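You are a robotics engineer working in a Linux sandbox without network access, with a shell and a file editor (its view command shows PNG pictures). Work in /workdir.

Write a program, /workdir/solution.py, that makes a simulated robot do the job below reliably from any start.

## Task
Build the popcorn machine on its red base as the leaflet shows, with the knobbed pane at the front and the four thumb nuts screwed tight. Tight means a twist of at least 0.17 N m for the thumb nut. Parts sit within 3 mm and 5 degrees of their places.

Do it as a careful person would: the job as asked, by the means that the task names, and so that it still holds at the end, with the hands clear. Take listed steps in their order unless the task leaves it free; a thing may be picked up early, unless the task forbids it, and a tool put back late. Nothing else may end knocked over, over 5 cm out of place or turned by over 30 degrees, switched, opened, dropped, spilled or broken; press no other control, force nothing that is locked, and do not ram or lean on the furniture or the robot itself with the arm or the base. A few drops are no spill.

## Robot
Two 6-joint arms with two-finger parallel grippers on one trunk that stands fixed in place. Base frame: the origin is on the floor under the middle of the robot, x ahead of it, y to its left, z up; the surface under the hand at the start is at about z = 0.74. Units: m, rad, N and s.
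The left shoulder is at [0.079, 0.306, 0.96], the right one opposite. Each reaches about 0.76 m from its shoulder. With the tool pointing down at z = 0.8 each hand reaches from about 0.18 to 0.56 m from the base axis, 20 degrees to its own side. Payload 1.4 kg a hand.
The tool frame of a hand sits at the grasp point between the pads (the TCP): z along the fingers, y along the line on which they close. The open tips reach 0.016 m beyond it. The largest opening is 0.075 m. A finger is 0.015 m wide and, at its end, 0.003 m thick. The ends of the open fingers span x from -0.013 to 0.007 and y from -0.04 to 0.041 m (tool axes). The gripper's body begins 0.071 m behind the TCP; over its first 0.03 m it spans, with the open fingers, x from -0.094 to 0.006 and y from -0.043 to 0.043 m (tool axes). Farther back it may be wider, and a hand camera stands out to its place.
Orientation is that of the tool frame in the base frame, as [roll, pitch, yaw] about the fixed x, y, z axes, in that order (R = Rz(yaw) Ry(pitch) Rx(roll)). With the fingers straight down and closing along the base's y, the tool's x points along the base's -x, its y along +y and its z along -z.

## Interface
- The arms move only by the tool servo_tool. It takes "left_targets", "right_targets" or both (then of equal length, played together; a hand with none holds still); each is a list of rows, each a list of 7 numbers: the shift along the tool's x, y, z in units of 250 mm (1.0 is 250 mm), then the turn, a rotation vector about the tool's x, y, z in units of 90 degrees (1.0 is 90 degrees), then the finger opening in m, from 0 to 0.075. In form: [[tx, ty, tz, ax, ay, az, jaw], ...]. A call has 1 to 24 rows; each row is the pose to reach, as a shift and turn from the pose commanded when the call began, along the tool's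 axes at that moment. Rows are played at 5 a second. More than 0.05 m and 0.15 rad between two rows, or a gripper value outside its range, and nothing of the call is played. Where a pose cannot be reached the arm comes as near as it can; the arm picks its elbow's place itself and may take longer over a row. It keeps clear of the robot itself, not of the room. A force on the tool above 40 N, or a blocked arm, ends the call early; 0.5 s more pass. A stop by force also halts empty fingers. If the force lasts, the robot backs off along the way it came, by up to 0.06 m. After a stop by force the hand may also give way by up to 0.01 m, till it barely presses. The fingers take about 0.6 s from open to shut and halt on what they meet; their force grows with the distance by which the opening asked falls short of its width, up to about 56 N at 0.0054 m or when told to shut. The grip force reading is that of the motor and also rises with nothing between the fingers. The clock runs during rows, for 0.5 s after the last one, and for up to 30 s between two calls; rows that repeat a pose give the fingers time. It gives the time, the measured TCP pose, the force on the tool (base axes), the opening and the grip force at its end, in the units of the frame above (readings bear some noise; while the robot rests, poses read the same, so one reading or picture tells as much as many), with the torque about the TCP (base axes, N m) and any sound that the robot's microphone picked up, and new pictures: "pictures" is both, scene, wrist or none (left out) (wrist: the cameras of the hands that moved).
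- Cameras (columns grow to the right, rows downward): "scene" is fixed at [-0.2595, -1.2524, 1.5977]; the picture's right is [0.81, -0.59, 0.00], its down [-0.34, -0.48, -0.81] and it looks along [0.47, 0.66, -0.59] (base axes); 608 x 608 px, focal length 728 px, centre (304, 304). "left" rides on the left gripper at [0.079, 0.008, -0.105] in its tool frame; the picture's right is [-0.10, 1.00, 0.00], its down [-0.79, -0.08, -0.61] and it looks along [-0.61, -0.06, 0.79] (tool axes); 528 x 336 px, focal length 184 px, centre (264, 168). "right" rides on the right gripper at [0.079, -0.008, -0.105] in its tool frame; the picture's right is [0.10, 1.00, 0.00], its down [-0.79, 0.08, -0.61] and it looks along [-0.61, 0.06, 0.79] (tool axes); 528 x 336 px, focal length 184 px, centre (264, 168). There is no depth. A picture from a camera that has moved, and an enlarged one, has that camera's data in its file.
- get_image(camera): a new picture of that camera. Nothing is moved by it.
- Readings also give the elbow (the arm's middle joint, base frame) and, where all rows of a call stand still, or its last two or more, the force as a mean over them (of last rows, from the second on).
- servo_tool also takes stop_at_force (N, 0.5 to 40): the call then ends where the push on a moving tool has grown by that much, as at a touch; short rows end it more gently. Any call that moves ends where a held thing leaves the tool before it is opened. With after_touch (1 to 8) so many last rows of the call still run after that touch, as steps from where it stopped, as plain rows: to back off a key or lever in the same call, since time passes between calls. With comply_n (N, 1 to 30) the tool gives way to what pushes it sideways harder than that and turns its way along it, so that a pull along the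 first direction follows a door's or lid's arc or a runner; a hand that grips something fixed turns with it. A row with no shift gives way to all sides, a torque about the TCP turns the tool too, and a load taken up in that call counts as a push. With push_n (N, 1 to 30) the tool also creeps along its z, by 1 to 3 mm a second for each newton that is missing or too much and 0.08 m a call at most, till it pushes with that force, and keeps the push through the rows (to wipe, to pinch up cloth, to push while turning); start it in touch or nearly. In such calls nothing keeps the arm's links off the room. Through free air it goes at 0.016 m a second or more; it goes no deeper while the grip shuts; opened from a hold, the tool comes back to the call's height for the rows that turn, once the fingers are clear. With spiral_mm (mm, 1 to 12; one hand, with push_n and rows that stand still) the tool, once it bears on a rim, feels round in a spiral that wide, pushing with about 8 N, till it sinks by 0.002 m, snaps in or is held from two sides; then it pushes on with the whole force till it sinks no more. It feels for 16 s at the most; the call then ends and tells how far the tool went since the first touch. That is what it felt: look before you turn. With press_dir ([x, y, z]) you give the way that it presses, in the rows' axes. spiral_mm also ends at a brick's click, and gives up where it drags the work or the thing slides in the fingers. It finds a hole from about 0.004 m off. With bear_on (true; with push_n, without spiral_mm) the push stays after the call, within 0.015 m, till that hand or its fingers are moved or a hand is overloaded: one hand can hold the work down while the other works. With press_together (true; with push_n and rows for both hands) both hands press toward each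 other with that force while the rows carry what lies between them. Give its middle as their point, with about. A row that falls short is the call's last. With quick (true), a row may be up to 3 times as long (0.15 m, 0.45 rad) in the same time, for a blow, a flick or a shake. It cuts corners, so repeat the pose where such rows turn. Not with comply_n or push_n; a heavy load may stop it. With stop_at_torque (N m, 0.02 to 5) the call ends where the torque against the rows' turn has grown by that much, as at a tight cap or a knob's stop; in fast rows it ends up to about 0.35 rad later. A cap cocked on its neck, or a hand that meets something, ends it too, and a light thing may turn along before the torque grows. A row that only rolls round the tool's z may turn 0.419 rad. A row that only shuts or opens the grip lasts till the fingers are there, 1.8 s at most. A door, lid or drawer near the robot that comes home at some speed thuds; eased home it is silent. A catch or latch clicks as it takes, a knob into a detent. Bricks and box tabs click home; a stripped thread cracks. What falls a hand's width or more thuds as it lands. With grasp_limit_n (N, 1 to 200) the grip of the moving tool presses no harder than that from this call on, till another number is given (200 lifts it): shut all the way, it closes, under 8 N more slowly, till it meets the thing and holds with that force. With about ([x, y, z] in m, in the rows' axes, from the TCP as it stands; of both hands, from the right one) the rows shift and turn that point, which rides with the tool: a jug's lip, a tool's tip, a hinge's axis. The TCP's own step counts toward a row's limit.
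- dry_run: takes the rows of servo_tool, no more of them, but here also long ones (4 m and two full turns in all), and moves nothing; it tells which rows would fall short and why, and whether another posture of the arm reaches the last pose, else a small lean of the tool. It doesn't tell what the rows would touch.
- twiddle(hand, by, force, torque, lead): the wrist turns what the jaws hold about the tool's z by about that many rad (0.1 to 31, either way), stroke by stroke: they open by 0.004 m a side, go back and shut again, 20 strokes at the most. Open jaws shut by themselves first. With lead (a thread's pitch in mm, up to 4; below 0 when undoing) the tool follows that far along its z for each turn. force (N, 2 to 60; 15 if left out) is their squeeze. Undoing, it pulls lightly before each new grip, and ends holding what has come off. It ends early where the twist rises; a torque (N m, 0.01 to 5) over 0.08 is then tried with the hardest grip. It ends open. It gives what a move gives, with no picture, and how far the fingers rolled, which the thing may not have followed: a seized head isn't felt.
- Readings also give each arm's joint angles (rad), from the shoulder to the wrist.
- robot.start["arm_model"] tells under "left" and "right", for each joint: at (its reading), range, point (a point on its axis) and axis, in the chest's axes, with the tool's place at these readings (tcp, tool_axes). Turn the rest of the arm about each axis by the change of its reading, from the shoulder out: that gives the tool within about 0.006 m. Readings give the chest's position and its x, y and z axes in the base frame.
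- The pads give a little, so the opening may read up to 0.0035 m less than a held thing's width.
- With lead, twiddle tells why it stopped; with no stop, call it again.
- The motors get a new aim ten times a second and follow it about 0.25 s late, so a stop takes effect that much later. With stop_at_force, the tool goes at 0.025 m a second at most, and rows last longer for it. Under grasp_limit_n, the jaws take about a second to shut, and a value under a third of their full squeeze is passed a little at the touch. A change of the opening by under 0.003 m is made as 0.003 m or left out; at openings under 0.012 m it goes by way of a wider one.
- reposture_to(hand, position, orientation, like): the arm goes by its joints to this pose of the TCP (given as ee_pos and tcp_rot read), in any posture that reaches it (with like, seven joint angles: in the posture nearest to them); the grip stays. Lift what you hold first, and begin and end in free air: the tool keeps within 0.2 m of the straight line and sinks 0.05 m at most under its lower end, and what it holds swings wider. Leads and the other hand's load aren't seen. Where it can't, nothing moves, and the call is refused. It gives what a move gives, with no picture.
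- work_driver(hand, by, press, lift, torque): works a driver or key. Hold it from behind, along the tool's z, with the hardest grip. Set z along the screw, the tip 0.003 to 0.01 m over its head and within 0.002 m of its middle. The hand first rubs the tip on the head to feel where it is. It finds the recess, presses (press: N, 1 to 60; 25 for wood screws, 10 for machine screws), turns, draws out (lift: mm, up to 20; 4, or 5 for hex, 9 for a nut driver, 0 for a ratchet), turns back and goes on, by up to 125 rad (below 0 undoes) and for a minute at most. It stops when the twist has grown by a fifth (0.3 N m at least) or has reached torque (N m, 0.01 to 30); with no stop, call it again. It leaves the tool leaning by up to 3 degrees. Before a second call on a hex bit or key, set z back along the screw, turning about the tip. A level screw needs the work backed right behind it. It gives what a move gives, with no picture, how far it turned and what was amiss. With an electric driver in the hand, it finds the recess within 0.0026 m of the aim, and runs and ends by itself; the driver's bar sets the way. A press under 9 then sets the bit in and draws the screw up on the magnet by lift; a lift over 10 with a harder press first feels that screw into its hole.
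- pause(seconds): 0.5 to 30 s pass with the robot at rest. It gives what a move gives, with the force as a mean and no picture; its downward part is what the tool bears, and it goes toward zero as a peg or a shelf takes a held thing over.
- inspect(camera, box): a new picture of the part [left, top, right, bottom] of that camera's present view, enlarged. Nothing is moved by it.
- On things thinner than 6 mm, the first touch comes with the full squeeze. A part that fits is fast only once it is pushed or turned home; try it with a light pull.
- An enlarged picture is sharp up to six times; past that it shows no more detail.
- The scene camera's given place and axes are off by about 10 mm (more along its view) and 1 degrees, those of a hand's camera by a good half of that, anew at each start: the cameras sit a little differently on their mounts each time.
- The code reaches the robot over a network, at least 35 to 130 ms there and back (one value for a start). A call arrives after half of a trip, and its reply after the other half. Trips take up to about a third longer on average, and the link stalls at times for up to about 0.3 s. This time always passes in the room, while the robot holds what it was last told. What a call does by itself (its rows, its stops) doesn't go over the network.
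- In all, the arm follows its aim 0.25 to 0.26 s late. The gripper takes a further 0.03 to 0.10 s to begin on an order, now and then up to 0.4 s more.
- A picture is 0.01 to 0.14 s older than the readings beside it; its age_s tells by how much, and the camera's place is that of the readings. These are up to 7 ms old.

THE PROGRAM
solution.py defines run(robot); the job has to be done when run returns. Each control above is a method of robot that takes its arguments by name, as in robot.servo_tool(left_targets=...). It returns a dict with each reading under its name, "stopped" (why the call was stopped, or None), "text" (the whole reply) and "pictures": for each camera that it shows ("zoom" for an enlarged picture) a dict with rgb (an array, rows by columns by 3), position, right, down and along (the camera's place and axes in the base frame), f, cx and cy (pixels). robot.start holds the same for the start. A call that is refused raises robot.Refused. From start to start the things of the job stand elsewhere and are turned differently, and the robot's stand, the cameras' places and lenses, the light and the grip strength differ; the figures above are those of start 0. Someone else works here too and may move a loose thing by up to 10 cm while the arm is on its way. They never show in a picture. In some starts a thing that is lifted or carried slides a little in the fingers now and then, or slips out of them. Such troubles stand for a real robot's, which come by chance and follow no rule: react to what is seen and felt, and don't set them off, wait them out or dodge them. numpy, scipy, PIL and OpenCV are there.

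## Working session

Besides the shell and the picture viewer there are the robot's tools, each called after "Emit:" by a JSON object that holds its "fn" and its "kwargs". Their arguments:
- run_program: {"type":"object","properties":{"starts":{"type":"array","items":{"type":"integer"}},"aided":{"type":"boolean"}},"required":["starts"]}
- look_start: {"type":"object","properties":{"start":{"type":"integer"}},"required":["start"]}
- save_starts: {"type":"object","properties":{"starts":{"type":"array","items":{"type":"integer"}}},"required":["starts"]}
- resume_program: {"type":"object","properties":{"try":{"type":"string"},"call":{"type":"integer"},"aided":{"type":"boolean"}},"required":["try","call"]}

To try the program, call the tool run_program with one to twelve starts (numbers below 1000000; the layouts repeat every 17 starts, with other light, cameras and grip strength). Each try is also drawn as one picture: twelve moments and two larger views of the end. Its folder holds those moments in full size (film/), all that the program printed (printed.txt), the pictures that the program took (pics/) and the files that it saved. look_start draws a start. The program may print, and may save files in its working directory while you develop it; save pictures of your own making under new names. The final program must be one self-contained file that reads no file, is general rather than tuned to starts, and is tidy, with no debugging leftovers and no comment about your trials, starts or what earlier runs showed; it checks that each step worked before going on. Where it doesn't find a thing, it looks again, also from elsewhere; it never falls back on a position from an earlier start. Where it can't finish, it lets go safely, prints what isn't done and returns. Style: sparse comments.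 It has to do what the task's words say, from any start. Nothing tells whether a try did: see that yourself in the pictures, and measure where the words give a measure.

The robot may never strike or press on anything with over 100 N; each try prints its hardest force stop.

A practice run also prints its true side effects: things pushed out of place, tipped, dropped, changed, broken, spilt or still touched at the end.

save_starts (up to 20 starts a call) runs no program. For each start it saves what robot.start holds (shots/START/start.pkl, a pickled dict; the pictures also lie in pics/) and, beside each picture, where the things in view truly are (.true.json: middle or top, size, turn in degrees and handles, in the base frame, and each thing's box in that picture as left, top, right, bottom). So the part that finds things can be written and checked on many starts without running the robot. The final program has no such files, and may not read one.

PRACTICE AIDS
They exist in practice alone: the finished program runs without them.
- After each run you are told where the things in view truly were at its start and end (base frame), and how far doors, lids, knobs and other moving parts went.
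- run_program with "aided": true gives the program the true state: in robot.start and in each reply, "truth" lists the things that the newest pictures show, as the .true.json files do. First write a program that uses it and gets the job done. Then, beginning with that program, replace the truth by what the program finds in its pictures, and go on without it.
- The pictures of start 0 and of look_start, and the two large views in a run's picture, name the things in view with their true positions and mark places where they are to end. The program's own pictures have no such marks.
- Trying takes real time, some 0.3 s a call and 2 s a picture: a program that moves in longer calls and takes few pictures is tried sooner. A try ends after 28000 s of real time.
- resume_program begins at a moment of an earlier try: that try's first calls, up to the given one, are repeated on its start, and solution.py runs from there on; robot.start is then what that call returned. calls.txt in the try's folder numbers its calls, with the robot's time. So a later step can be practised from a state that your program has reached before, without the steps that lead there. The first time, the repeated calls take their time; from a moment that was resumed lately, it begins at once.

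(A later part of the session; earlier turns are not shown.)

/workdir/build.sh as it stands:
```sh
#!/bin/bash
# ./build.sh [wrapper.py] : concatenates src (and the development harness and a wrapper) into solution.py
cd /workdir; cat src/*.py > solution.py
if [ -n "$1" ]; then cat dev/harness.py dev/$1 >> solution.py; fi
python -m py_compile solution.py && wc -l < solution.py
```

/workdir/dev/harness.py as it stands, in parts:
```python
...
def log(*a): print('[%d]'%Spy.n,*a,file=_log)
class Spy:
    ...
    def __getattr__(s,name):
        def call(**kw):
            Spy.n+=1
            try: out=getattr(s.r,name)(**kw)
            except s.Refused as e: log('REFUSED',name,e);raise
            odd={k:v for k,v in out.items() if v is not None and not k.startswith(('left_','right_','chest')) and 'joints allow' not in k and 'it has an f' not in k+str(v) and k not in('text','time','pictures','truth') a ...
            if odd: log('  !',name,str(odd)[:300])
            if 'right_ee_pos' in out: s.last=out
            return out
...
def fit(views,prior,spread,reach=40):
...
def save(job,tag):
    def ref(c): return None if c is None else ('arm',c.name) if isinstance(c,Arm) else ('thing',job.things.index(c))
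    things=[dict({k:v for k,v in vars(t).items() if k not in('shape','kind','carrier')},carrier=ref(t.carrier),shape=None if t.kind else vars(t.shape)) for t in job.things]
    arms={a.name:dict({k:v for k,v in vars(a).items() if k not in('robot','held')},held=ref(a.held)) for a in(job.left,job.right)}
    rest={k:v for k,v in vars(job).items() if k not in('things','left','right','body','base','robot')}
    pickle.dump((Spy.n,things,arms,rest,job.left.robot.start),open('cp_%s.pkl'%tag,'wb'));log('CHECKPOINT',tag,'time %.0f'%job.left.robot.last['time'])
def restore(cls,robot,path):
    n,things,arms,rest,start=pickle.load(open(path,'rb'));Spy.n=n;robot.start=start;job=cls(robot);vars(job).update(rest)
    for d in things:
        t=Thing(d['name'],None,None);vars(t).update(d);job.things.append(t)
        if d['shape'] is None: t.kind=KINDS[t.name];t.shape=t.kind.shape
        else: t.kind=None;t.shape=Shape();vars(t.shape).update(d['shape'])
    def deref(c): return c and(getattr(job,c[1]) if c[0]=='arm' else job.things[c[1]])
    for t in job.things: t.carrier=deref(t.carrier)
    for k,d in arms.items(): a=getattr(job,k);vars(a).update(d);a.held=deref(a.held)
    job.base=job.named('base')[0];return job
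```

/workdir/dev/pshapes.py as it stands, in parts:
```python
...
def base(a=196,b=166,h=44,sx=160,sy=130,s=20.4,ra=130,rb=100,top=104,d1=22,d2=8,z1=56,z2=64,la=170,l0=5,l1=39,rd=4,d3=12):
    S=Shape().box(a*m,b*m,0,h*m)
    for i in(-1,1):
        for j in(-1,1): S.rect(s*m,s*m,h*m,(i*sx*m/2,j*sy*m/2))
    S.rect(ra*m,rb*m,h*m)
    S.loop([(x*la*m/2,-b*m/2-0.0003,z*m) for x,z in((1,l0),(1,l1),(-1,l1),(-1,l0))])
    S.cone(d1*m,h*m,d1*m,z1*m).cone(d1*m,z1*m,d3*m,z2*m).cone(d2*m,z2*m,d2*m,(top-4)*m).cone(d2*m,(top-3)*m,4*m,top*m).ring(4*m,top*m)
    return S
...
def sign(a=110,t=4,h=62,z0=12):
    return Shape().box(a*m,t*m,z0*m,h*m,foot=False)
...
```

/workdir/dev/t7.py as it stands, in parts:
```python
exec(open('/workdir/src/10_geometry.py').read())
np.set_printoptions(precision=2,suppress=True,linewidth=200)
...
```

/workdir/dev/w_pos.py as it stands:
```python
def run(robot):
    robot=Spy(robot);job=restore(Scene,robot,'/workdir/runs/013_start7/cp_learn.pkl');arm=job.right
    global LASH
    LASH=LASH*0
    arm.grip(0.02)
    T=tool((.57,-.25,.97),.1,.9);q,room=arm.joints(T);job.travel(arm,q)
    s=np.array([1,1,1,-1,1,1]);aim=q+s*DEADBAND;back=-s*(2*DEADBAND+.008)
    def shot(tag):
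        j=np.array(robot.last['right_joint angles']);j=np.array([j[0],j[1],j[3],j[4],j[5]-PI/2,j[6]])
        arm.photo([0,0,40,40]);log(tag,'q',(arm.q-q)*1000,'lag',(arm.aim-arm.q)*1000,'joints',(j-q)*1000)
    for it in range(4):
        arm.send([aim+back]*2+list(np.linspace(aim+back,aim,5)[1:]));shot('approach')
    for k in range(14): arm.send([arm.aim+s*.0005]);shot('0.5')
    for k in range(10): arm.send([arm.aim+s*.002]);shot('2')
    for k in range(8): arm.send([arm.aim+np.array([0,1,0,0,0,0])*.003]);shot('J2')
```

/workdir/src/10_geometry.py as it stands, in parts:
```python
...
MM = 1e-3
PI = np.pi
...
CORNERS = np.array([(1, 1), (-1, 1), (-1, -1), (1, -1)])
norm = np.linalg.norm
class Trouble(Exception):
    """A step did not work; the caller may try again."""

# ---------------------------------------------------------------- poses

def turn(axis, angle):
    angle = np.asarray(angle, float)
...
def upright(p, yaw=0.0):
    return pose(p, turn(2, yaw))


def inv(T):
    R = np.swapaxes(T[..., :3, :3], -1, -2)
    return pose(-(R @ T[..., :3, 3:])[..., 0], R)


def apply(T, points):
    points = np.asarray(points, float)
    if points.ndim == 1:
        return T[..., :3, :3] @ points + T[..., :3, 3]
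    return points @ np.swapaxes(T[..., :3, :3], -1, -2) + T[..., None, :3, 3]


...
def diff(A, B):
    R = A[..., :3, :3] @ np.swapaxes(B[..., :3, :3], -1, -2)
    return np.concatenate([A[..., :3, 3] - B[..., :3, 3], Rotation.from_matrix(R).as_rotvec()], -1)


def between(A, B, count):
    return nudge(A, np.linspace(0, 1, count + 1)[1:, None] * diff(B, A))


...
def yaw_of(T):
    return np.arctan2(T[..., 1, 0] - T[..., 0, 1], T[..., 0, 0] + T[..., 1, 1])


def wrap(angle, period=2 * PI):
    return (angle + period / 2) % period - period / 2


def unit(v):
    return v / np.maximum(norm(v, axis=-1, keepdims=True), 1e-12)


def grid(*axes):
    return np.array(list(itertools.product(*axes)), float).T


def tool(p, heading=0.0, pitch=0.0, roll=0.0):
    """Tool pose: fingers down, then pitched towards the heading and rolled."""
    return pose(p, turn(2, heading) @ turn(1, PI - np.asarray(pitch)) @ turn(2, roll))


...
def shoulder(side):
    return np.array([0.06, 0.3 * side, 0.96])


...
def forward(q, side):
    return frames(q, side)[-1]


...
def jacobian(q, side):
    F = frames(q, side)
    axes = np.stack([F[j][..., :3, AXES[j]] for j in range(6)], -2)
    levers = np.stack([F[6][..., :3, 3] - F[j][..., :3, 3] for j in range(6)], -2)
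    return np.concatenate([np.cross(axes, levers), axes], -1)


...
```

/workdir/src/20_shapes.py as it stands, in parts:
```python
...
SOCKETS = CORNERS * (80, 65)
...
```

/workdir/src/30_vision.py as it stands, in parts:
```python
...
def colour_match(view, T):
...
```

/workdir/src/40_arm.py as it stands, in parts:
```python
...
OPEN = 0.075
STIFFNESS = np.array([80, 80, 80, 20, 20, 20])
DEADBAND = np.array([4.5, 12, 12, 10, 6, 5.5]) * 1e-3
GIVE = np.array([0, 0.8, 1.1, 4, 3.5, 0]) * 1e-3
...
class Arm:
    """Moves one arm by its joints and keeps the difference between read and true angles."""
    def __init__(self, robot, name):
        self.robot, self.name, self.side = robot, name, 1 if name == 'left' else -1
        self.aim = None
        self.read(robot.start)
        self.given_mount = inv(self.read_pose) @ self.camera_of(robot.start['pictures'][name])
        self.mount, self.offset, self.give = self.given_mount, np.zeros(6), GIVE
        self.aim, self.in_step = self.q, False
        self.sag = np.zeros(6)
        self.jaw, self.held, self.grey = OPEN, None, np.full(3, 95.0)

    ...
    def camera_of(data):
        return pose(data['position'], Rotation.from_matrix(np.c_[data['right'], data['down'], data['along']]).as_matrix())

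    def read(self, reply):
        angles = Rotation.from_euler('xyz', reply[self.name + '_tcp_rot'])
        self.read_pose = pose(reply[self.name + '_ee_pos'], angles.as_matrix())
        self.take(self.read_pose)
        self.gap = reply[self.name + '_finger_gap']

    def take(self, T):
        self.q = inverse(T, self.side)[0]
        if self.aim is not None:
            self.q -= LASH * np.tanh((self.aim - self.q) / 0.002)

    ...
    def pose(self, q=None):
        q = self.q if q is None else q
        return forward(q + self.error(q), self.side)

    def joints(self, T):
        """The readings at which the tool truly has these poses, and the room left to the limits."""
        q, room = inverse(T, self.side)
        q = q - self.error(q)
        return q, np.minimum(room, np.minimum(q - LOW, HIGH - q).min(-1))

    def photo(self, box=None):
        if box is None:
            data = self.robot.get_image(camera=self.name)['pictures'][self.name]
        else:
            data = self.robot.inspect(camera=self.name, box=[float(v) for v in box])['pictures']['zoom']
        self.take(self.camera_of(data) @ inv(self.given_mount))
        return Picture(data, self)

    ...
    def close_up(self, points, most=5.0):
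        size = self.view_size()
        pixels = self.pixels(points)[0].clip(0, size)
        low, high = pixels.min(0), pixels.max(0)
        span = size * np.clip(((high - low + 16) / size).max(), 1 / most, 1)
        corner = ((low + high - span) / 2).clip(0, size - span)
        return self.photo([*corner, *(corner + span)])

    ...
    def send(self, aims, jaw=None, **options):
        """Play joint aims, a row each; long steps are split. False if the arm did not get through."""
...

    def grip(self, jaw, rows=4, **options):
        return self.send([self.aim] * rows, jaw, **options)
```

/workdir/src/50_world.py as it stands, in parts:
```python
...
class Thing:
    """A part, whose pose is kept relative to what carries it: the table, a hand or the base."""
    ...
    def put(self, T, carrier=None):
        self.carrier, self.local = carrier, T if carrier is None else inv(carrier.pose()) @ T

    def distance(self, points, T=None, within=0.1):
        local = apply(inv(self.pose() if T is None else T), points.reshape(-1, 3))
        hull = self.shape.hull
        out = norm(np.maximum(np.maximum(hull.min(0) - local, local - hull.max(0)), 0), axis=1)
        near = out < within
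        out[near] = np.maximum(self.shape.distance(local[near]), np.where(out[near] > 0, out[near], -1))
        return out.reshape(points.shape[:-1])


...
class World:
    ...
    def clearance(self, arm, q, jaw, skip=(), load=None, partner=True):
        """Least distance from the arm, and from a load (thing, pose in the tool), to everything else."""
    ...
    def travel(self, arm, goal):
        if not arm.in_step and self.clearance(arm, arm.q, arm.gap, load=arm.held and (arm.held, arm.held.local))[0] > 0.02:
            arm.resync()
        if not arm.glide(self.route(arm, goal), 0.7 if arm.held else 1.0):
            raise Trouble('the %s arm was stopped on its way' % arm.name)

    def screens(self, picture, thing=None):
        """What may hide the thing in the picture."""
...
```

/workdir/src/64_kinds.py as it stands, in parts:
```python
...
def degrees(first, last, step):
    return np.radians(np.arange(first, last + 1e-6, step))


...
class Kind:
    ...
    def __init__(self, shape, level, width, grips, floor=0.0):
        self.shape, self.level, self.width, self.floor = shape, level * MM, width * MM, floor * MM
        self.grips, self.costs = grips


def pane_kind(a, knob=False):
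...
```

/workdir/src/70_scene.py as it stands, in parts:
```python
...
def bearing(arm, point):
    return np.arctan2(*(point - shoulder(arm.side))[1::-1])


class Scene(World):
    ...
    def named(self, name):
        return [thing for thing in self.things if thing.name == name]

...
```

```bash
cd /workdir
python - <<'E'
import re
p='/workdir/src/40_arm.py';s=open(p).read()
s=s.replace("DEADBAND = np.array([4.5, 12, 12, 10, 6, 5.5]) * 1e-3","DEADBAND = np.array([5.5, 10.5, 8, 6, 5, 8]) * 1e-3")
s=s.replace("""        self.aim = None
        self.read(robot.start)""","""        self.aim, self.bias = None, np.zeros(3)
        self.read(robot.start)""")
s=s.replace("""        self.take(self.read_pose)
""","""        self.take(pose(self.bias) @ self.read_pose)
""")
s=s.replace("""        self.take(self.camera_of(data) @ inv(self.given_mount))
""","""        T = self.camera_of(data) @ inv(self.given_mount)
        self.bias = (T - self.read_pose)[:3, 3].clip(-0.002, 0.002)
        self.take(T)
""")
s=s.replace("""    def grip(self, jaw""","""    def levers(self, q, at):
        \"\"\"Joint torques for a unit force along each axis, at a point that rides with the tool.\"\"\"
        J = jacobian(q, self.side)
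        return J[..., :3] + np.cross(J[..., 3:], (forward(q, self.side)[..., :3, :3] @ at)[..., None, :])

    def steer(self, poses, force=0 * Z, at=0 * Z, **options):
        \"\"\"Follow tool poses, a row each, leading each joint through its friction and bearing on with the force.\"\"\"
        path, way, mark, aims = self.joints(np.reshape(poses, (-1, 4, 4)))[0], np.zeros(6), self.q, []
        for q, push in zip(path, np.broadcast_to(force, (len(path), 3))):
            moved = abs(q - mark) > 0.001
            way, mark = np.where(moved, np.sign(q - mark), way), np.where(moved, q, mark)
            aims.append(q + self.sag + way * DEADBAND + self.levers(q, at) @ push / STIFFNESS)
        return self.send(aims, **options)

    def line(self, goal, step=0.012, **options):
        far = diff(goal, self.pose())
        return self.steer(between(self.pose(), goal, 2 + int(max(norm(far[:3]), norm(far[3:]) * 0.2) / step)), **options)

    def force(self, at=0 * Z):
        \"\"\"The force that the tool exerts, from how far the soft joints are held back.\"\"\"
        weight = 1 / (DEADBAND * STIFFNESS)
        return np.linalg.lstsq(self.levers(self.q, at) * weight[:, None], (self.aim - self.q - self.sag) / DEADBAND, rcond=None)[0]

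    def grip(self, jaw""")
open(p,'w').write(s)
E
cat > dev/w_drag.py <<'E'
def run(robot):
    robot=Spy(robot);job=restore(Scene,robot,'/workdir/runs/013_start7/cp_learn.pkl');arm=job.right;base=job.base
    FITS['on']=True
    def look():
        p=arm.close_up(apply(base.pose(),base.shape.hull));T,s,_=fit([(base.shape,p,job.screens(p,base))],base.pose(),[.01,.01,.002,.005,.005,.1],60);base.put(T);log('base',T[:3,3]*1000,np.degrees(yaw_of(T)).round(1),s.round(2))
    socks=np.c_[SOCKETS*MM,np.zeros(4)];k=norm(apply(base.pose(),socks)-shoulder(-1),axis=1).argmin()
    def hook(z): p=apply(base.pose(),socks[k])+z*Z;return tool(p,bearing(arm,p),.25)@pose((0,0,-.016))
    arm.grip(0,6);q,room=arm.joints(hook(.05));log(q,room);job.travel(arm,q);look()
    arm.line(hook(.008));look();arm.line(hook(.004));log(diff(arm.pose(),hook(.004))*1000)
    arm.line(hook(-.008),.004,force=-3*Z);log('in',diff(arm.pose(),hook(0))*1000,arm.force());look()
    F=np.zeros(3);way=unit(np.array([-1,.1,0]));z0=arm.pose()[2,3];start=arm.pose()[:3,3]
    for it in range(14):
        p=arm.pose()[:3,3]*(1,1,0)+z0*Z;ps=p+way*np.linspace(0,.02,6)[1:,None]
        F=arm.force()*(1,1,0)-4*Z
        ok=arm.steer(tool(ps,bearing(arm,p),.25),F,Z*.012)
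        log(it,ok,'moved',(arm.pose()[:3,3]-start)*1000,'rot',diff(arm.pose(),tool(p,bearing(arm,p),.25))[3:]*1000,'F',arm.force(),robot.last['right_ft_force'])
        if it%2: look()
        if norm(arm.pose()[:3,3]-start)>.085: break
    arm.steer([arm.pose()]*4,F*np.linspace(.75,0,4)[:,None]);arm.line(pose(.06*Z)@arm.pose());look()
E
./build.sh w_drag.py; python - <<'E'
import pickle
E
sed -i 's/def restore(cls,robot,path):/def restore(cls,robot,path):/' dev/harness.py
```

```text
1303
```

Emit:
{"fn": "resume_program", "kwargs": {"try": "013_start7", "call": 88}}

```text
start 7: the program ran to its end; ended at 155 s after 32 calls; force stops 0; side effects: none; picture: runs/017_start7/film.png
truly, at the start (base frame, m): popcorn machine base middle [0.574, -0.171, 0.792], turned -108.0 degrees; steel pan middle [0.383, -0.592, 0.75], turned 5.0 degrees; heater ring middle [0.351, -0.47, 0.751], turned -53.0 degrees; popping pot middle [0.685, -0.371, 0.764], turned -122.0 degrees; brass stirrer middle [0.353, -0.232, 0.757], turned 79.0 degrees; popping pot lid middle [0.488, -0.381, 0.755], turned -95.0 degrees; corner post middle [0.44, 0.205, 0.833], turned -90.0 degrees; corner post middle [0.5, 0.205, 0.833], turned -90.0 degrees; corner post middle [0.56, 0.205, 0.833], turned -90.0 degrees; corner post middle [0.62, 0.205, 0.833], turned -90.0 degrees; wide pane middle [0.63, 0.05, 0.809], turned -90.0 degrees; narrow pane middle [0.58, 0.05, 0.809], turned -90.0 degrees; narrow pane middle [0.53, 0.05, 0.809], turned -90.0 degrees; serving pane middle [0.474, 0.05, 0.809], turned -90.0 degrees; machine roof middle [0.618, -0.587, 0.754], turned 108.0 degrees; popcorn sign middle [0.43, 0.05, 0.784], turned -90.0 degrees
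truly, at the end (base frame, m): popcorn machine base middle [0.546, -0.175, 0.792], turned -122.0 degrees; steel pan middle [0.383, -0.592, 0.75], turned 5.0 degrees; heater ring middle [0.351, -0.47, 0.751], turned -53.0 degrees; popping pot middle [0.685, -0.371, 0.764], turned -122.0 degrees; brass stirrer middle [0.353, -0.232, 0.757], turned 79.0 degrees; popping pot lid middle [0.488, -0.381, 0.755], turned -95.0 degrees; corner post middle [0.44, 0.205, 0.833], turned -90.0 degrees; corner post middle [0.5, 0.205, 0.833], turned -90.0 degrees; corner post middle [0.56, 0.205, 0.833], turned -90.0 degrees; corner post middle [0.62, 0.205, 0.833], turned -90.0 degrees; wide pane middle [0.63, 0.05, 0.809], turned -90.0 degrees; narrow pane middle [0.58, 0.05, 0.809], turned -90.0 degrees; narrow pane middle [0.53, 0.05, 0.809], turned -90.0 degrees; serving pane middle [0.474, 0.05, 0.809], turned -90.0 degrees; machine roof middle [0.618, -0.587, 0.754], turned 108.0 degrees; popcorn sign middle [0.43, 0.05, 0.784], turned -90.0 degrees
```

```bash
cd /workdir; cat runs/017_start7/log.txt | cut -c1-200; cat runs/017_start7/printed.txt
```

```text
[89] [ 0.2  0.6  1.5  0.7 -0.  -0. ] 0.7850489577896174
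[91]    fit 0091_1 ['base'] 0.90 [-0.2  0.  -1.  -2.1  0.   0.2]
[91] base [ 570.4 -181.5  786.6] -109.5 0.9
[93]    fit 0093_2 ['base'] 0.84 [-0.2  0.1 -0.3 -0.2 -1.  -0.2]
[93] base [ 570.3 -181.4  786.3] -109.5 0.84
[94] [ 0.1 -0.9 -0.  -0.8 -1.1  0.3]
[95] in [ -0.9  -1.5 -11.1  -5.    0.1  -0.7] [-0.4  0.7 -3.7]
[96]    fit 0096_3 ['base'] 0.79 [-0.3  0.2  0.1 -1.1 -1.9  0.9]
[96] base [ 570.  -181.1  786.4] -109.4 0.79
[97] 0 True moved [-1.4  0.6  0.9] rot [ -5.6 -66.   -3.6] F [-5.8  1.2  0.5] [7.5, -0.4, 1.4]
[98] 1 True moved [-3.6  0.8 -0.2] rot [ -7.8 -69.5  -3.4] F [-12.7   1.8   2.2] [9.4, -1.2, 3.0]
[99]    fit 0099_4 ['base'] 0.77 [-3.1  1.2 -1.7  1.8 11.4  1.4]
[99] base [ 566.9 -179.9  784.6] -109.4 0.77
[100] 2 True moved [-5.   1.1 -1.3] rot [-13.6 -84.8  -1.7] F [-22.6   2.6   5.5] [13.6, -2.0, 3.1]
[101] 3 True moved [-13.    3.   -2.8] rot [-18.6 -68.9  -1. ] F [-32.2   3.5   6. ] [15.9, -3.0, 8.3]
[102]    fit 0102_5 ['base'] 0.78 [ -8.2  -0.1  -5.7  -1.5  16.8 -24.2]
[102] base [ 558.7 -180.1  778.9] -110.7 0.78
[103]   ! servo_tool {'stopped': 'stopped in row 6 (right hand): the arm was blocked (hand on something outside); the commanded pose is now the measured one', 'stops so far': 1, 'stopped in row 6 (rig
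[103] 4 False moved [-18.7   8.9   2.6] rot [ -16.7 -100.5    4.8] F [0. 0. 0.] [0.1, -0.8, 1.2]
[104]   ! servo_tool {'stops so far': 1}
[104] 5 True moved [-22.2   9.1   0.4] rot [ -3.7 -57.5  -5.5] F [-4.9  0.4  0.4] [10.9, -0.9, 1.3]
[105]    fit 0105_6 ['base'] 0.35 [ -2.2  -5.9   4.4   2.3  -7.7 -43. ]
[105] base [ 556.5 -185.9  783.3] -113.2 0.35
[106]   ! servo_tool {'stops so far': 1}
[106] 6 True moved [-23.6   9.1  -0.3] rot [ -4.4 -71.9  -4.6] F [-12.1   0.8   3. ] [11.7, -1.5, 3.2]
[107]   ! servo_tool {'stops so far': 1}
[107] 7 True moved [-27.    8.8  -2.2] rot [ -9.3 -69.9   0.2] F [-20.5   1.3   4.8] [16.7, -1.7, 2.6]
[108]    fit 0108_7 ['base'] 0.82 [ -6.8   3.6  -2.1  -2.7   2.5 -50.8]
[108] base [ 549.7 -182.4  781.3] -116.1 0.82
[109]   ! servo_tool {'stops so far': 1}
[109] 8 True moved [-33.8  10.8  -2.2] rot [ -9.1 -69.1   8.1] F [-29.7   1.3   5.9] [17.8, -1.6, 7.6]
[110]   ! servo_tool {'stopped': 'stopped in row 6 (right hand): the arm was blocked; the commanded pose is now the measured one', 'stops so far': 2, 'stopped in row 6 (right hand)': 'the arm was bloc
[110] 9 False moved [-32.4  17.4   4.1] rot [  -4.3 -125.4   15.5] F [0. 0. 0.] [-0.1, -0.4, 2.6]
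[111]    fit 0111_8 ['base'] 0.54 [ -5.8  -2.2   4.1  -0.4  -2.  -85.3]
[111] base [ 543.9 -184.6  785.4] -121.0 0.54
[112]   ! servo_tool {'stops so far': 2}
[112] 10 True moved [-40.3  17.3   0.5] rot [ -6.  -48.7  -7.3] F [-2.9  0.8 -0.3] [7.5, -0.8, 2.7]
[113]   ! servo_tool {'stops so far': 2}
[113] 11 True moved [-41.9  17.5   0.5] rot [-12.2 -72.8  -6.1] F [-9.8  1.9  2.6] [10.2, -2.9, 1.9]
[114]    fit 0114_9 ['base'] 0.79 [ -2.5   1.   -0.5  -0.2  -6.9 -14.9]
[114] base [ 541.4 -183.5  784.9] -121.9 0.79
[115]   ! servo_tool {'stops so far': 2}
[115] 12 True moved [-42.   17.9  -0.3] rot [-13.6 -73.1   0.1] F [-17.1   3.    3.5] [14.7, -2.3, 2.1]
[116]   ! servo_tool {'stops so far': 2}
[116] 13 True moved [-49.5  20.8  -0.5] rot [-17.2 -69.2   9.2] F [-25.4   3.8   4.4] [16.9, -3.8, 6.4]
[117]    fit 0117_10 ['base'] 0.80 [ -7.8   0.4  -5.   -0.4  12.9 -24.5]
[117] base [ 533.6 -183.1  779.9] -123.3 0.8
[118]   ! servo_tool {'stops so far': 2}
[119]   ! servo_tool {'stops so far': 2}
[120]    fit 0120_11 ['base'] 0.85 [  8.2  -1.5   7.8   0.1 -22.3  -4.1]
[120] base [ 541.8 -184.6  787.7] -123.5 0.85
```

```bash
cd /workdir; sed -i "s/and not(k=='camera')}/and k not in('camera','stops so far') and not k.startswith('stopped in')}/" dev/harness.py
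cat > dev/w_drag.py <<'E'
def run(robot):
    robot=Spy(robot);job=restore(Scene,robot,'/workdir/runs/013_start7/cp_learn.pkl');arm=job.right;base=job.base
    def look():
        p=arm.close_up(apply(base.pose(),base.shape.hull));T,s,_=fit([(base.shape,p,job.screens(p,base))],base.pose(),[.01,.01,.002,.005,.005,.1],60);base.put(T);log('base',T[:3,3]*1000,np.degrees(yaw_of(T)).round(1),s.round(2))
    socks=np.c_[SOCKETS*MM,np.zeros(4)];k=norm(apply(base.pose(),socks)-shoulder(-1),axis=1).argmin();i,j=CORNERS[k]
    # pinch the wall across the base's x
    def grip(z):
        p=apply(base.pose(),np.array([i*.0941,j*.065,z]));h=yaw_of(base.pose())+PI/2;h=bearing(arm,p)+wrap(h-bearing(arm,p),PI)
        return tool(p,h,.45)@pose((0.001,0,-.016))
    arm.grip(.022,6);q,room=arm.joints(grip(.05));log(q,room);job.travel(arm,q);look()
    arm.line(grip(.008));look();arm.line(grip(.005));arm.line(grip(-.006),.004,force=-1*Z);log('in',diff(arm.pose(),grip(0))*1000)
    arm.grip(0,6);log('gap',arm.gap);T0=arm.pose();q0=arm.q.copy()
    def show(tag):
        r=robot.last;w=-np.r_[r['right_ft_force'],r['right_ft_torque']];tau=jacobian(arm.q,-1)@w
        e=diff(forward(arm.aim,-1),forward(arm.q,-1))
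        log(tag,'lag',(arm.aim-arm.q)*1000,'tau',tau.round(2).tolist(),'K',tau/(arm.aim-arm.q),'F',w[:3],'e',(norm(e[:3])*1000).round(),norm(e[3:]).round(2),'moved',diff(arm.pose(),T0)*1000)
    for F in ((-10,0,0),(-20,0,0),(0,0,0),(0,10,0),(0,-10,0),(0,-20,0),(0,0,0),(0,0,-10),(0,0,5),(0,0,10),(0,0,15),(0,0,0)):
        arm.send([q0+arm.levers(q0,Z*.012)@np.array(F)/STIFFNESS]*3);show(F)
    for F in (8,16,24,32,40):
        arm.send([q0+arm.levers(q0,Z*.012)@np.array((-F,0,F*.3))/STIFFNESS]*3);show(F)
    arm.send([arm.q]);arm.grip(.022);arm.line(pose(.06*Z)@arm.pose());look()
E
./build.sh w_drag.py
```

```text
1305
```

Emit:
{"fn": "resume_program", "kwargs": {"try": "013_start7", "call": 88}}

```text
start 7: the program ran to its end; ended at 153 s after 29 calls; force stops 0; side effects: none; picture: runs/018_start7/film.png
truly, at the start (base frame, m): popcorn machine base middle [0.574, -0.171, 0.792], turned -108.0 degrees; steel pan middle [0.383, -0.592, 0.75], turned 5.0 degrees; heater ring middle [0.351, -0.47, 0.751], turned -53.0 degrees; popping pot middle [0.685, -0.371, 0.764], turned -122.0 degrees; brass stirrer middle [0.353, -0.232, 0.757], turned 79.0 degrees; popping pot lid middle [0.488, -0.381, 0.755], turned -95.0 degrees; corner post middle [0.44, 0.205, 0.833], turned -90.0 degrees; corner post middle [0.5, 0.205, 0.833], turned -90.0 degrees; corner post middle [0.56, 0.205, 0.833], turned -90.0 degrees; corner post middle [0.62, 0.205, 0.833], turned -90.0 degrees; wide pane middle [0.63, 0.05, 0.809], turned -90.0 degrees; narrow pane middle [0.58, 0.05, 0.809], turned -90.0 degrees; narrow pane middle [0.53, 0.05, 0.809], turned -90.0 degrees; serving pane middle [0.474, 0.05, 0.809], turned -90.0 degrees; machine roof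 middle [0.618, -0.587, 0.754], turned 108.0 degrees; popcorn sign middle [0.43, 0.05, 0.784], turned -90.0 degrees
truly, at the end (base frame, m): popcorn machine base middle [0.568, -0.173, 0.792], turned -110.0 degrees; steel pan middle [0.383, -0.592, 0.75], turned 5.0 degrees; heater ring middle [0.351, -0.47, 0.751], turned -53.0 degrees; popping pot middle [0.685, -0.371, 0.764], turned -122.0 degrees; brass stirrer middle [0.353, -0.232, 0.757], turned 79.0 degrees; popping pot lid middle [0.488, -0.381, 0.755], turned -95.0 degrees; corner post middle [0.44, 0.205, 0.833], turned -90.0 degrees; corner post middle [0.5, 0.205, 0.833], turned -90.0 degrees; corner post middle [0.56, 0.205, 0.833], turned -90.0 degrees; corner post middle [0.62, 0.205, 0.833], turned -90.0 degrees; wide pane middle [0.63, 0.05, 0.809], turned -90.0 degrees; narrow pane middle [0.58, 0.05, 0.809], turned -90.0 degrees; serving pane middle [0.474, 0.05, 0.809], turned -90.0 degrees; machine roof middle [0.618, -0.587, 0.754], turned 108.0 degrees; popcorn sign middle [0.43, 0.05, 0.784], turned -90.0 degrees; kernel cup middle [0.344, -0.086, 0.761], turned 116.0 degrees
```

```bash
cd /workdir; cat runs/018_start7/log.txt | cut -c1-260; cat runs/018_start7/printed.txt
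```

```text
[89] [0.2 0.4 1.8 0.4 0.2 0.4] 1.0612515635989443
[91] base [ 570.9 -182.4  786.8] -109.5 0.84
[93] base [ 571.3 -185.2  786.3] -109.9 0.78
[95] in [ 1.3  0.8 -6.5  2.4 -5.3 -1.9]
[96] gap 0.0077
[97] (-10, 0, 0) lag [  6.4  25.   40.7 120.7 -11.   -7.7] tau [-0.01, 2.57, 4.06, 1.93, -0.06, -0.13] K [ -0.9 103.1  99.9  16.    5.7  16.7] F [-8.8 -1.4 -3.8] e 56.0 0.19 moved [-2.8  0.3 -0.7  0.9  4.9  0.6]
[98] (-20, 0, 0) lag [ 10.6  47.7  72.1 253.8 -22.3 -12.7] tau [0.71, 4.45, 6.58, 3.11, -0.27, -0.16] K [66.6 93.1 91.3 12.3 12.2 12.7] F [-13.7  -0.4  -6.8] e 107.0 0.38 moved [-6.7  1.1 -3.9  0.5  9.2  5.6]
[99] (0, 0, 0) lag [ -3.4  11.9 -20.5  25.2   1.5   1.6] tau [0.14, -0.69, -1.68, -1.04, -0.04, 0.11] K [-40.5 -58.5  82.1 -41.3 -27.7  70.1] F [ 4.2  1.  -0.1] e 2.0 0.02 moved [ -0.4   1.6   0.9   3.3 -15.8   5.4]
[100] (0, 10, 0) lag [ 43.1   3.6 -21.4  -2.6 -83.6  19.5] tau [3.74, -0.53, -1.82, -1.23, -1.25, 0.42] K [  86.9 -145.7   84.7  472.4   14.9   21.4] F [ 3.4  9.6 -1. ] e 35.0 0.11 moved [ -0.2   5.2   0.6   7.2 -11.9  10.8]
[101] (0, -10, 0) lag [-49.7   8.6  -1.9  34.7  82.8 -17. ] tau [-3.35, -0.14, -1.81, -1.11, 1.12, -0.01] K [ 67.4 -15.7 950.3 -32.   13.6   0.4] F [ 7.7 -6.5 -1.5] e 37.0 0.12 moved [ 0.2 -2.6  0.2 -5.6 -8.4 -2.3]
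[102] (0, -20, 0) lag [-91.6  11.2   8.7  54.5 174.5 -27. ] tau [-6.21, 0.79, 0.07, -0.08, 2.09, -0.18] K [67.8 70.5  8.6 -1.5 12.   6.6] F [  4.  -13.6  -2.2] e 72.0 0.23 moved [ 0.9 -7.2  0.2 -7.4 -6.2 -2.7]
[103] (0, 0, 0) lag [ 3.2  4.5 -7.2 10.7  8.5 13.3] tau [0.08, -0.54, -1.85, -1.08, -0.07, 0.23] K [  25.1 -120.6  256.6 -100.8   -8.3   17.4] F [ 5.4  1.3 -0.4] e 1.0 0.01 moved [ 0.2 -0.4  0.4  3.4 -4.7 12.1]
[104] (0, 0, -10) lag [ 2.3 51.  27.5 45.8  1.4 11.9] tau [0.6, 3.04, 1.02, -0.33, -0.29, 0.31] K [ 259.7   59.5   37.2   -7.3 -206.2   25.8] F [ 2.9  2.3 -9.3] e 42.0 0.12 moved [-0.5 -0.3 -1.3  2.2 -0.1 12.1]
[105] (0, 0, 5) lag [  4.3 -19.3 -21.7 -10.9  10.7  12.8] tau [0.42, -2.31, -2.25, -0.79, -0.18, 0.19] K [ 96.9 119.4 103.6  72.5 -16.9  15. ] F [2.6 1.6 5.1] e 21.0 0.06 moved [ 0.7 -0.9  1.6  3.1 -5.6  9.9]
[106] (0, 0, 10) lag [  4.2 -44.5 -33.9 -34.6  12.9  13. ] tau [0.05, -4.8, -4.37, -1.56, -0.02, 0.18] K [ 11.  107.9 128.8  45.   -1.5  14.2] F [ 4.4  0.9 10.6] e 42.0 0.12 moved [ 1.3 -0.9  2.7  2.2 -5.3  9.5]
[107] (0, 0, 15) lag [  5.1 -66.6 -45.5 -61.4  16.3  14.1] tau [0.26, -5.99, -4.88, -1.66, -0.09, 0.19] K [ 50.4  90.  107.1  27.1  -5.2  13.5] F [ 3.   1.1 13.5] e 62.0 0.18 moved [ 1.9 -1.2  5.   2.2 -5.3  9.3]
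[108] (0, 0, 0) lag [ 3.4  2.   2.6 -5.4  6.2  6.3] tau [-0.37, 0.66, 1.34, 0.62, 0.18, -0.0] K [-109.9  325.1  508.6 -115.2   29.4   -0.7] F [-3.4 -1.2 -0.9] e 1.0 0.01 moved [ 0.  -0.6  1.1  2.9  2.5  4.7]
[109] 8 lag [ 6.6  6.4 30.8 82.  -1.1  2.6] tau [0.38, 1.13, 1.89, 0.96, -0.19, 0.09] K [ 57.3 176.   61.5  11.7 176.7  35.1] F [-4.4  0.5 -1.4] e 36.0 0.12 moved [-1.5  0.4  0.1  2.7  6.8  9.1]
[110] 16 lag [ 10.3  13.1  54.  172.6 -12.   -4.4] tau [-0.02, 1.73, 4.23, 2.5, -0.02, -0.19] K [ -2.  132.   78.3  14.5   1.3  42.7] F [-11.   -1.7  -0.1] e 70.0 0.24 moved [-3.7  0.7 -0.9  0.7  9.5  8.7]
[111] 24 lag [ 15.6  22.2  70.6 268.3 -18.6  -8.8] tau [1.08, 2.46, 5.58, 3.23, -0.36, -0.15] K [ 69.3 110.7  79.   12.   19.6  16.9] F [-14.5   0.5  -0.7] e 102.0 0.36 moved [-6.9  0.7 -2.5  1.7 12.3 10.5]
[112] 32 lag [ 15.5  30.4  91.9 351.8 -34.7 -29.6] tau [0.94, 3.98, 7.84, 4.38, -0.35, -0.36] K [ 60.8 130.8  85.3  12.4  10.   12. ] F [-18.8  -0.8  -2.7] e 133.0 0.48 moved [-11.1   1.8  -3.7  -0.8  19.7  -0.6]
[113] 40 lag [ 19.   42.6 110.1 432.8 -41.8 -50.4] tau [1.31, 4.72, 8.66, 4.94, -0.53, -0.62] K [ 69.1 110.7  78.6  11.4  12.7  12.3] F [-19.5  -0.6  -3.4] e 161.0 0.6 moved [-16.4   2.7  -4.4   4.5  29.7 -11.8]
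[117] base [ 565.4 -184.3  788. ] -111.5 0.82
```

```bash
cd /workdir
sed -i 's/STIFFNESS = np.array(\[80, 80, 80, 20, 20, 20\])/STIFFNESS = np.array([80, 80, 80, 10, 10, 10])/' src/40_arm.py
cat > dev/w_drag.py <<'E'
def run(robot):
    robot=Spy(robot);job=restore(Scene,robot,'/workdir/runs/013_start7/cp_learn.pkl');arm=job.right;base=job.base
    def look():
        p=arm.close_up(apply(base.pose(),base.shape.hull));T,s,_=fit([(base.shape,p,job.screens(p,base))],base.pose(),[.01,.01,.005,.02,.02,.1],60);base.put(T,base.carrier);log('base',T[:3,3]*1000,np.degrees(yaw_of(T)).round(1),s.round(2))
    socks=np.c_[SOCKETS*MM,np.zeros(4)];k=norm(apply(base.pose(),socks)-shoulder(-1),axis=1).argmin();i,j=CORNERS[k]
    def grip(z):
        p=apply(base.pose(),np.array([i*.0941,j*.065,z]));h=yaw_of(base.pose())+PI/2;h=bearing(arm,p)+wrap(h-bearing(arm,p),PI)
        return tool(p,h,.45)@pose((0.001,0,-.016))
    arm.grip(.022,6);q,room=arm.joints(grip(.05));log(q,room);job.travel(arm,q);look()
    arm.line(grip(.008));look();arm.line(grip(.005));arm.line(grip(-.008),.004,force=-1*Z);log('in',diff(arm.pose(),grip(0))*1000)
    arm.grip(0,6);log('gap',arm.gap);T0=arm.pose();base.put(base.pose(),arm)
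    way=unit(np.array([-1,.1,0]));at=Z*.012
    for it in range(14):
        T=arm.pose();T[:3,:3]=T0[:3,:3];T[2,3]=T0[2,3]+.002
        F=arm.force(at)*(1,1,0)+min(10,4+3*it)*Z
        ok=arm.steer(pose(way*np.linspace(0,.025,5)[1:,None])@T,F,at)
        log(it,ok,'moved',diff(arm.pose(),T0)*1000,'F',arm.force(at),robot.last['right_ft_force'],'lag',(arm.aim-arm.q)*1000,arm.gap)
        if it%3==2: look()
        if norm(diff(arm.pose(),T0)[:2])>.085: break
    arm.steer([arm.pose()]*4,F*np.linspace(.75,0,4)[:,None]);base.put(base.pose());arm.grip(.022);arm.line(pose(.06*Z)@arm.pose());look()
E
./build.sh w_drag.py
```

```text
1304
```

Emit:
{"fn": "resume_program", "kwargs": {"try": "013_start7", "call": 88}}

```text
start 7: the program ran to its end; ended at 141 s after 20 calls; force stops 0; side effects: none; picture: runs/019_start7/film.png
truly, at the start (base frame, m): popcorn machine base middle [0.574, -0.171, 0.792], turned -108.0 degrees; steel pan middle [0.383, -0.592, 0.75], turned 5.0 degrees; heater ring middle [0.351, -0.47, 0.751], turned -53.0 degrees; popping pot middle [0.685, -0.371, 0.764], turned -122.0 degrees; brass stirrer middle [0.353, -0.232, 0.757], turned 79.0 degrees; popping pot lid middle [0.488, -0.381, 0.755], turned -95.0 degrees; corner post middle [0.44, 0.205, 0.833], turned -90.0 degrees; corner post middle [0.5, 0.205, 0.833], turned -90.0 degrees; corner post middle [0.56, 0.205, 0.833], turned -90.0 degrees; corner post middle [0.62, 0.205, 0.833], turned -90.0 degrees; wide pane middle [0.63, 0.05, 0.809], turned -90.0 degrees; narrow pane middle [0.58, 0.05, 0.809], turned -90.0 degrees; narrow pane middle [0.53, 0.05, 0.809], turned -90.0 degrees; serving pane middle [0.474, 0.05, 0.809], turned -90.0 degrees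; machine roof middle [0.618, -0.587, 0.754], turned 108.0 degrees; popcorn sign middle [0.43, 0.05, 0.784], turned -90.0 degrees
truly, at the end (base frame, m): popcorn machine base middle [0.502, -0.169, 0.792], turned -118.0 degrees; steel pan middle [0.383, -0.592, 0.75], turned 5.0 degrees; heater ring middle [0.351, -0.47, 0.751], turned -53.0 degrees; popping pot middle [0.685, -0.371, 0.764], turned -122.0 degrees; brass stirrer middle [0.353, -0.232, 0.757], turned 79.0 degrees; popping pot lid middle [0.488, -0.381, 0.755], turned -95.0 degrees; corner post middle [0.44, 0.205, 0.833], turned -90.0 degrees; corner post middle [0.5, 0.205, 0.833], turned -90.0 degrees; corner post middle [0.56, 0.205, 0.833], turned -90.0 degrees; corner post middle [0.62, 0.205, 0.833], turned -90.0 degrees; wide pane middle [0.63, 0.05, 0.809], turned -90.0 degrees; narrow pane middle [0.58, 0.05, 0.809], turned -90.0 degrees; narrow pane middle [0.53, 0.05, 0.809], turned -90.0 degrees; serving pane middle [0.474, 0.05, 0.809], turned -90.0 degrees; machine roof middle [0.618, -0.587, 0.754], turned 108.0 degrees; kernel cup middle [0.344, -0.086, 0.761], turned 116.0 degrees
```

```bash
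cd /workdir; cat runs/019_start7/log.txt | cut -c1-260; cat runs/019_start7/printed.txt
```

```text
[89] [0.2 0.4 1.8 0.4 0.2 0.4] 1.0612515635989443
[91] base [ 570.9 -182.6  786.9] -109.6 0.84
[93] base [ 570.8 -182.7  786.4] -109.7 0.79
[95] in [ 1.6 -0.5 -7.   0.  -1.3 -3.2]
[96] gap 0.0074
[97] 0 True moved [ -2.5   2.1   2.8  -1.6 -79.5  -7.8] F [-6.1  0.5 11.2] [12.3, 1.0, -10.5] lag [  9.2 -54.6   4.8  37.7  -4.1  13.1] 0.0077
[98] 1 True moved [-17.1   4.9   2.    3.9 -39.2 -31.3] F [-9.2  0.9 10.8] [13.9, 1.2, -9.9] lag [ 12.7 -42.9  21.5 125.6 -27.3 -24.7] 0.0077
[99] 2 True moved [-34.7   8.1   2.4  12.1 -32.8 -50.2] F [-11.7   1.3  13.3] [14.5, 0.4, -9.9] lag [ 18.2 -43.3  23.2 165.9 -41.6 -47.6] 0.0077
[100] base [ 539.9 -181.1  787. ] -113.5 0.72
[101] 3 True moved [-54.2  12.1   3.3  19.5 -29.6 -67.1] F [-13.5   1.4  12.5] [11.4, 0.0, -7.4] lag [ 20.7 -31.3  35.5 213.7 -57.7 -69.9] 0.0077
[102] 4 True moved [-73.7  16.9   6.4  27.3 -30.8 -77. ] F [-13.8   1.4   9.6] [13.9, -0.2, -6.3] lag [ 24.1 -15.4  47.6 240.  -69.8 -83.1] 0.0077
[103] 5 True moved [-90.1  22.4   9.5  25.9 -39.9 -52.7] F [-13.6   1.2   7.3] [15.4, 0.8, -6.1] lag [ 26.   -6.   54.  249.6 -72.3 -57.4] 0.0077
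[104] base [ 478.9 -171.4  796. ] -117.6 0.43
[108] base [ 490.1 -188.1  791.4] -117.3 0.47
```

```bash
cd /workdir
python - <<'E'
p='/workdir/src/40_arm.py';s=open(p).read()
s=s.replace("""    def force(self, at""","""    def reach(self, goal, tolerance=0.002, step=0.012):
        \"\"\"Go straight to a pose in free air, learning how much the arm sags.\"\"\"
        for _ in range(3):
            if not self.line(goal, step):
                raise Trouble('the %s arm was stopped' % self.name)
            miss = self.joints(goal)[0] - self.q
            self.sag = (self.sag + miss ** 3 / (miss ** 2 + 0.005 ** 2)).clip(-0.08, 0.08)
            if norm(diff(goal, self.pose()) * (1, 1, 1, 0.2, 0.2, 0.2)) < tolerance:
                break

    def force(self, at""")
open(p,'w').write(s)
E
cat > src/74_handling.py <<'E'
# ---------------------------------------------------------------- picking up and putting down

STEADY = np.array([0.002] * 3 + [0.005] * 3)
NUDGED = np.array([0.006, 0.006, 0.002, 0.006, 0.006, 0.08])
GRIPPED = np.array([0.004, 0.0015, 0.004, 0.04, 0.12, 0.04])
LIFT, BACK = 0.04, 0.055


def up(height):
    return pose(np.asarray(height)[..., None] * Z)


def turned(T, period):
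    """All poses that are as good as T for a shape with this symmetry."""
    return T @ upright((0, 0, 0), np.arange(0, 2 * PI - 1e-6, period or PI / 12))


def covariance(T, spread):
    R = np.kron(np.eye(2), T[:3, :3])
    return R @ np.diag(np.square(spread)) @ R.T


class Handling(Scene):
    """Looks at single parts, chooses grips, picks parts up and lets them go."""

    def measure(self, thing, pictures, spread, reach=30, least=0.4):
        """Move the thing's estimate to where the pictures show it; False if they do not."""
        views = [(thing.shape, picture, self.screens(picture, thing)) for picture in pictures]
        T, score, _ = fit(views, thing.pose(), spread, reach)
        if score < least or colour_match(views[0], T) < 0.3:
            return False
        thing.put(T, thing.carrier)
        return True

    def look(self, arm, thing, spread=NUDGED):
        return self.measure(thing, [arm.close_up(thing.points(0.012))], spread, 50)

    def look_in_hand(self, arm, pictures=None, scale=1.0):
        thing = arm.held
        shift = np.eye(6)
        shift[:3, 3:] = np.cross(np.eye(3), thing.pose()[:3, 3] - arm.pose()[:3, 3]).T
        spread = shift @ covariance(arm.pose(), GRIPPED * scale) @ shift.T
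        return self.measure(thing, pictures or [arm.close_up(thing.points(0.005))], spread, 40, 0.3)

    def effort(self, arm, tools):
        """How awkward each run of tool poses is; infinite if out of reach."""
        q, room = arm.joints(tools)
        room = room.min(-1)
        return np.where(room > 0.03, 0.05 / room.clip(0.01) + 0.08 * (q[..., 4:] ** 2).sum(-1).mean(-1), np.inf)

    def crowding(self, arm, tools, jaw, extra=()):
        """A cost for passing close to things; infinite if the hand would touch."""
        self.things += extra
        q = arm.joints(tools)[0]
        least = self.clearance(arm, q.reshape(-1, 6), jaw, partner=False).reshape(q.shape[:-1]).min(-1)
        del self.things[len(self.things) - len(extra):]
        return np.where(least > 0.0002, 0.001 / (least.clip(0) + 0.002), np.inf)

    def taking(self, T, grips):
        at = T @ grips
        return np.stack([at @ up(-BACK), at @ up(-BACK / 2), at, up(LIFT) @ at], -3)

    def giving(self, T, grips, depth):
        at = T @ grips
        return np.stack([up(depth + 0.02) @ at, at, at @ up(-0.035)], -3)

    def pick(self, arm, thing, grip):
        """Take a thing from where it stands, with the tool at this pose in its frame."""
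        kind = thing.kind
        if not thing.shape.period:
            grip = inv(upright((0, 0, 0), 0)) @ grip
        arm.jaw = kind.opening
        self.travel(arm, arm.joints(thing.pose() @ grip @ up(-BACK))[0])
        for back, spread in ((0, NUDGED), (None, STEADY)):
            before = thing.pose()
            if not self.look(arm, thing, spread):
                arm.reach(before @ grip @ up(-BACK), 0.01)
                raise Lost(thing)
            if back is not None:
                if norm(diff(thing.pose(), before)[:2]) > 0.003:
                    arm.reach(thing.pose() @ grip @ up(-BACK))
                arm.reach(thing.pose() @ grip @ up(-0.008), 0.003)
        arm.reach(thing.pose() @ grip, 0.0015)
        arm.grip(0, 6, grasp_limit_n=kind.squeeze)
        if not -0.0036 < arm.gap - kind.width < 0.004 or arm.gap < 0.0008:
            arm.grip(kind.opening)
            arm.line(arm.pose() @ up(-BACK))
            raise Lost(thing)
        local = inv(arm.pose()) @ thing.pose()
        local[1, 3] -= (local @ grip)[1, 3]
        thing.carrier, thing.local, arm.held = arm, local, thing
        arm.reach(up(LIFT) @ arm.pose(), 0.005)
        if not self.look_in_hand(arm):
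            log('not seen in hand')

    def let_go(self, arm, carrier=None):
        thing = arm.held
        thing.put(thing.pose(), carrier)
        arm.held, arm.sag = None, 0 * arm.sag
        arm.send([arm.q] * 4, arm.gap + 0.008)
        arm.line(arm.pose() @ up(-0.035))


E
python - <<'E'
p='/workdir/src/74_handling.py';s=open(p).read()
s=s.replace("""        if not thing.shape.period:
            grip = inv(upright((0, 0, 0), 0)) @ grip
""","")
open(p,'w').write(s)
p='/workdir/src/10_geometry.py';s=open(p).read()
s=s.replace("""

# ---------------------------------------------------------------- poses""","""

class Lost(Trouble):
    \"\"\"A thing is not where it was thought to be.\"\"\"

    def __init__(self, thing):
        super().__init__('the %s is not where it was' % thing.name)
        self.thing = thing


# ---------------------------------------------------------------- poses""",1)
open(p,'w').write(s)
p='/workdir/src/50_world.py';s=open(p).read()
s=s.replace("""    def distance(self, points, T=None""","""    def points(self, margin=0.0):
        return (apply(self.pose(), self.shape.hull)[:, None] + np.r_[np.eye(3), -np.eye(3)] * margin).reshape(-1, 3)

    def distance(self, points, T=None""",1)
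open(p,'w').write(s)
p='/workdir/src/64_kinds.py';s=open(p).read()
s=s.replace("""        self.grips, self.costs = grips
""","""        self.grips, self.costs = grips
        self.opening, self.squeeze = min(self.width + 0.02, OPEN), 200
""",1)
open(p,'w').write(s)
E
cat > src/78_assembly.py <<'E'
# ---------------------------------------------------------------- fitting the parts

class Job(Handling):
    def direct(self, arm, thing, goals, depth):
        """The best grip and goal with which one arm can both take the thing and fit it."""
        kind = thing.kind
        take, give = self.taking(thing.pose(), kind.grips), self.giving(self.base.pose() @ goals[:, None], kind.grips, depth)
        first, second = self.effort(arm, take) + kind.costs, self.effort(arm, give)
        usable = np.isfinite(first + second.min(0))
        if usable.any():
            first[usable] += self.crowding(arm, take[usable, :3], kind.opening)
        cost = first + second
        best = np.unravel_index(np.argsort(cost, None)[:min(120, np.isfinite(cost).sum())], cost.shape)
        if not len(best[0]):
            return None
        ghost = Thing(thing.name, thing.shape, goals[0], self.base)
        total = cost[best] + self.crowding(arm, give[best], kind.width + 0.008, [ghost])
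        k = total.argmin()
        log('direct',thing.name,total[k].round(2),np.isfinite(total).sum())
        return (kind.grips[best[1][k]], goals[best[0][k]]) if np.isfinite(total[k]) else None

    def sight(self, arm, focus):
        """Measure the base and the held part in the same pictures."""
        pictures = [arm.close_up(np.r_[self.base.points(0.01), arm.held.points(0.005)]), arm.close_up(focus)]
        if not self.measure(self.base, pictures, STEADY):
            raise Lost(self.base)
        self.look_in_hand(arm, pictures, 0.5)

    def hover(self, arm, wanted, tolerance=0.001):
        """Bring the held part to a pose on the base, by sight."""
        thing = arm.held
        for _ in range(4):
            arm.reach(self.base.pose() @ wanted @ inv(thing.local), 0.004)
            self.sight(arm, apply(thing.pose(), grid((-.025, .025), (-.025, .025), (-.015, .015)).T))
            if not thing.shape.period:
                thing.local = thing.local @ upright((0, 0, 0), yaw_of(inv(thing.pose()) @ self.base.pose() @ wanted))
            miss = diff(inv(self.base.pose()) @ thing.pose(), wanted)
            log('hover', miss * 1000)
            if norm(miss * (1, 1, 0.4, 0.05, 0.05, 0.05)) < tolerance:
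                break

    def seat(self, arm, goal, depth):
        thing = arm.held
        self.travel(arm, arm.joints(self.base.pose() @ up(depth + 0.02) @ goal @ inv(thing.local))[0])
        self.hover(arm, up(depth + 0.015) @ goal, 0.003)
        for attempt in range(4):
            self.hover(arm, up(depth + 0.004) @ goal)
            home, at = self.base.pose() @ goal @ inv(thing.local), thing.local[:3, 3]
            arm.line(up(-0.001) @ home, 0.004)
            for strength in (1, 2, 3):
                log('down', diff(inv(self.base.pose()) @ thing.pose(), goal) * 1000, arm.force(at))
                angles = np.arange(16) * PI / 4
                force = np.c_[np.cos(angles), np.sin(angles), 0 * angles] * strength * np.r_[np.ones(13), .6, .3, 0][:, None] - Z * (2 + strength)
                arm.steer([home] * 16, force, at)
                height = (inv(goal) @ inv(self.base.pose()) @ thing.pose())[2, 3]
                log('pressed', diff(inv(self.base.pose()) @ thing.pose(), goal) * 1000, arm.force(at))
                if height < 0.0015:
                    return
        raise Trouble('the %s did not go in' % thing.name)

    def install(self, name, at, depth):
        thing, arm = self.named(name)[0], self.right
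        grip, goal = self.direct(arm, thing, turned(pose(np.array(at) * MM), thing.shape.period), depth * MM)
        self.pick(arm, thing, grip)
        self.seat(arm, goal, depth * MM)
        self.let_go(arm, self.base)
        self.look(arm, self.base, STEADY)
        self.look(arm, thing, STEADY)
        log('placed', name, diff(thing.local, goal) * 1000)


E
cat > dev/w_five.py <<'E'
def run(robot):
    robot=Spy(robot);job=restore(Job,robot,'/workdir/runs/013_start7/cp_learn.pkl');FITS['on']=True
    for name,z,d in (('pan',-4,58.5),('heater',-1.5,56),('pot',20.5,34),('stirrer',23.5,31),('lid',64.5,4)):
        job.install(name,(0,0,z),d);save(job,name)
E
./build.sh w_five.py
```

```text
1482
```

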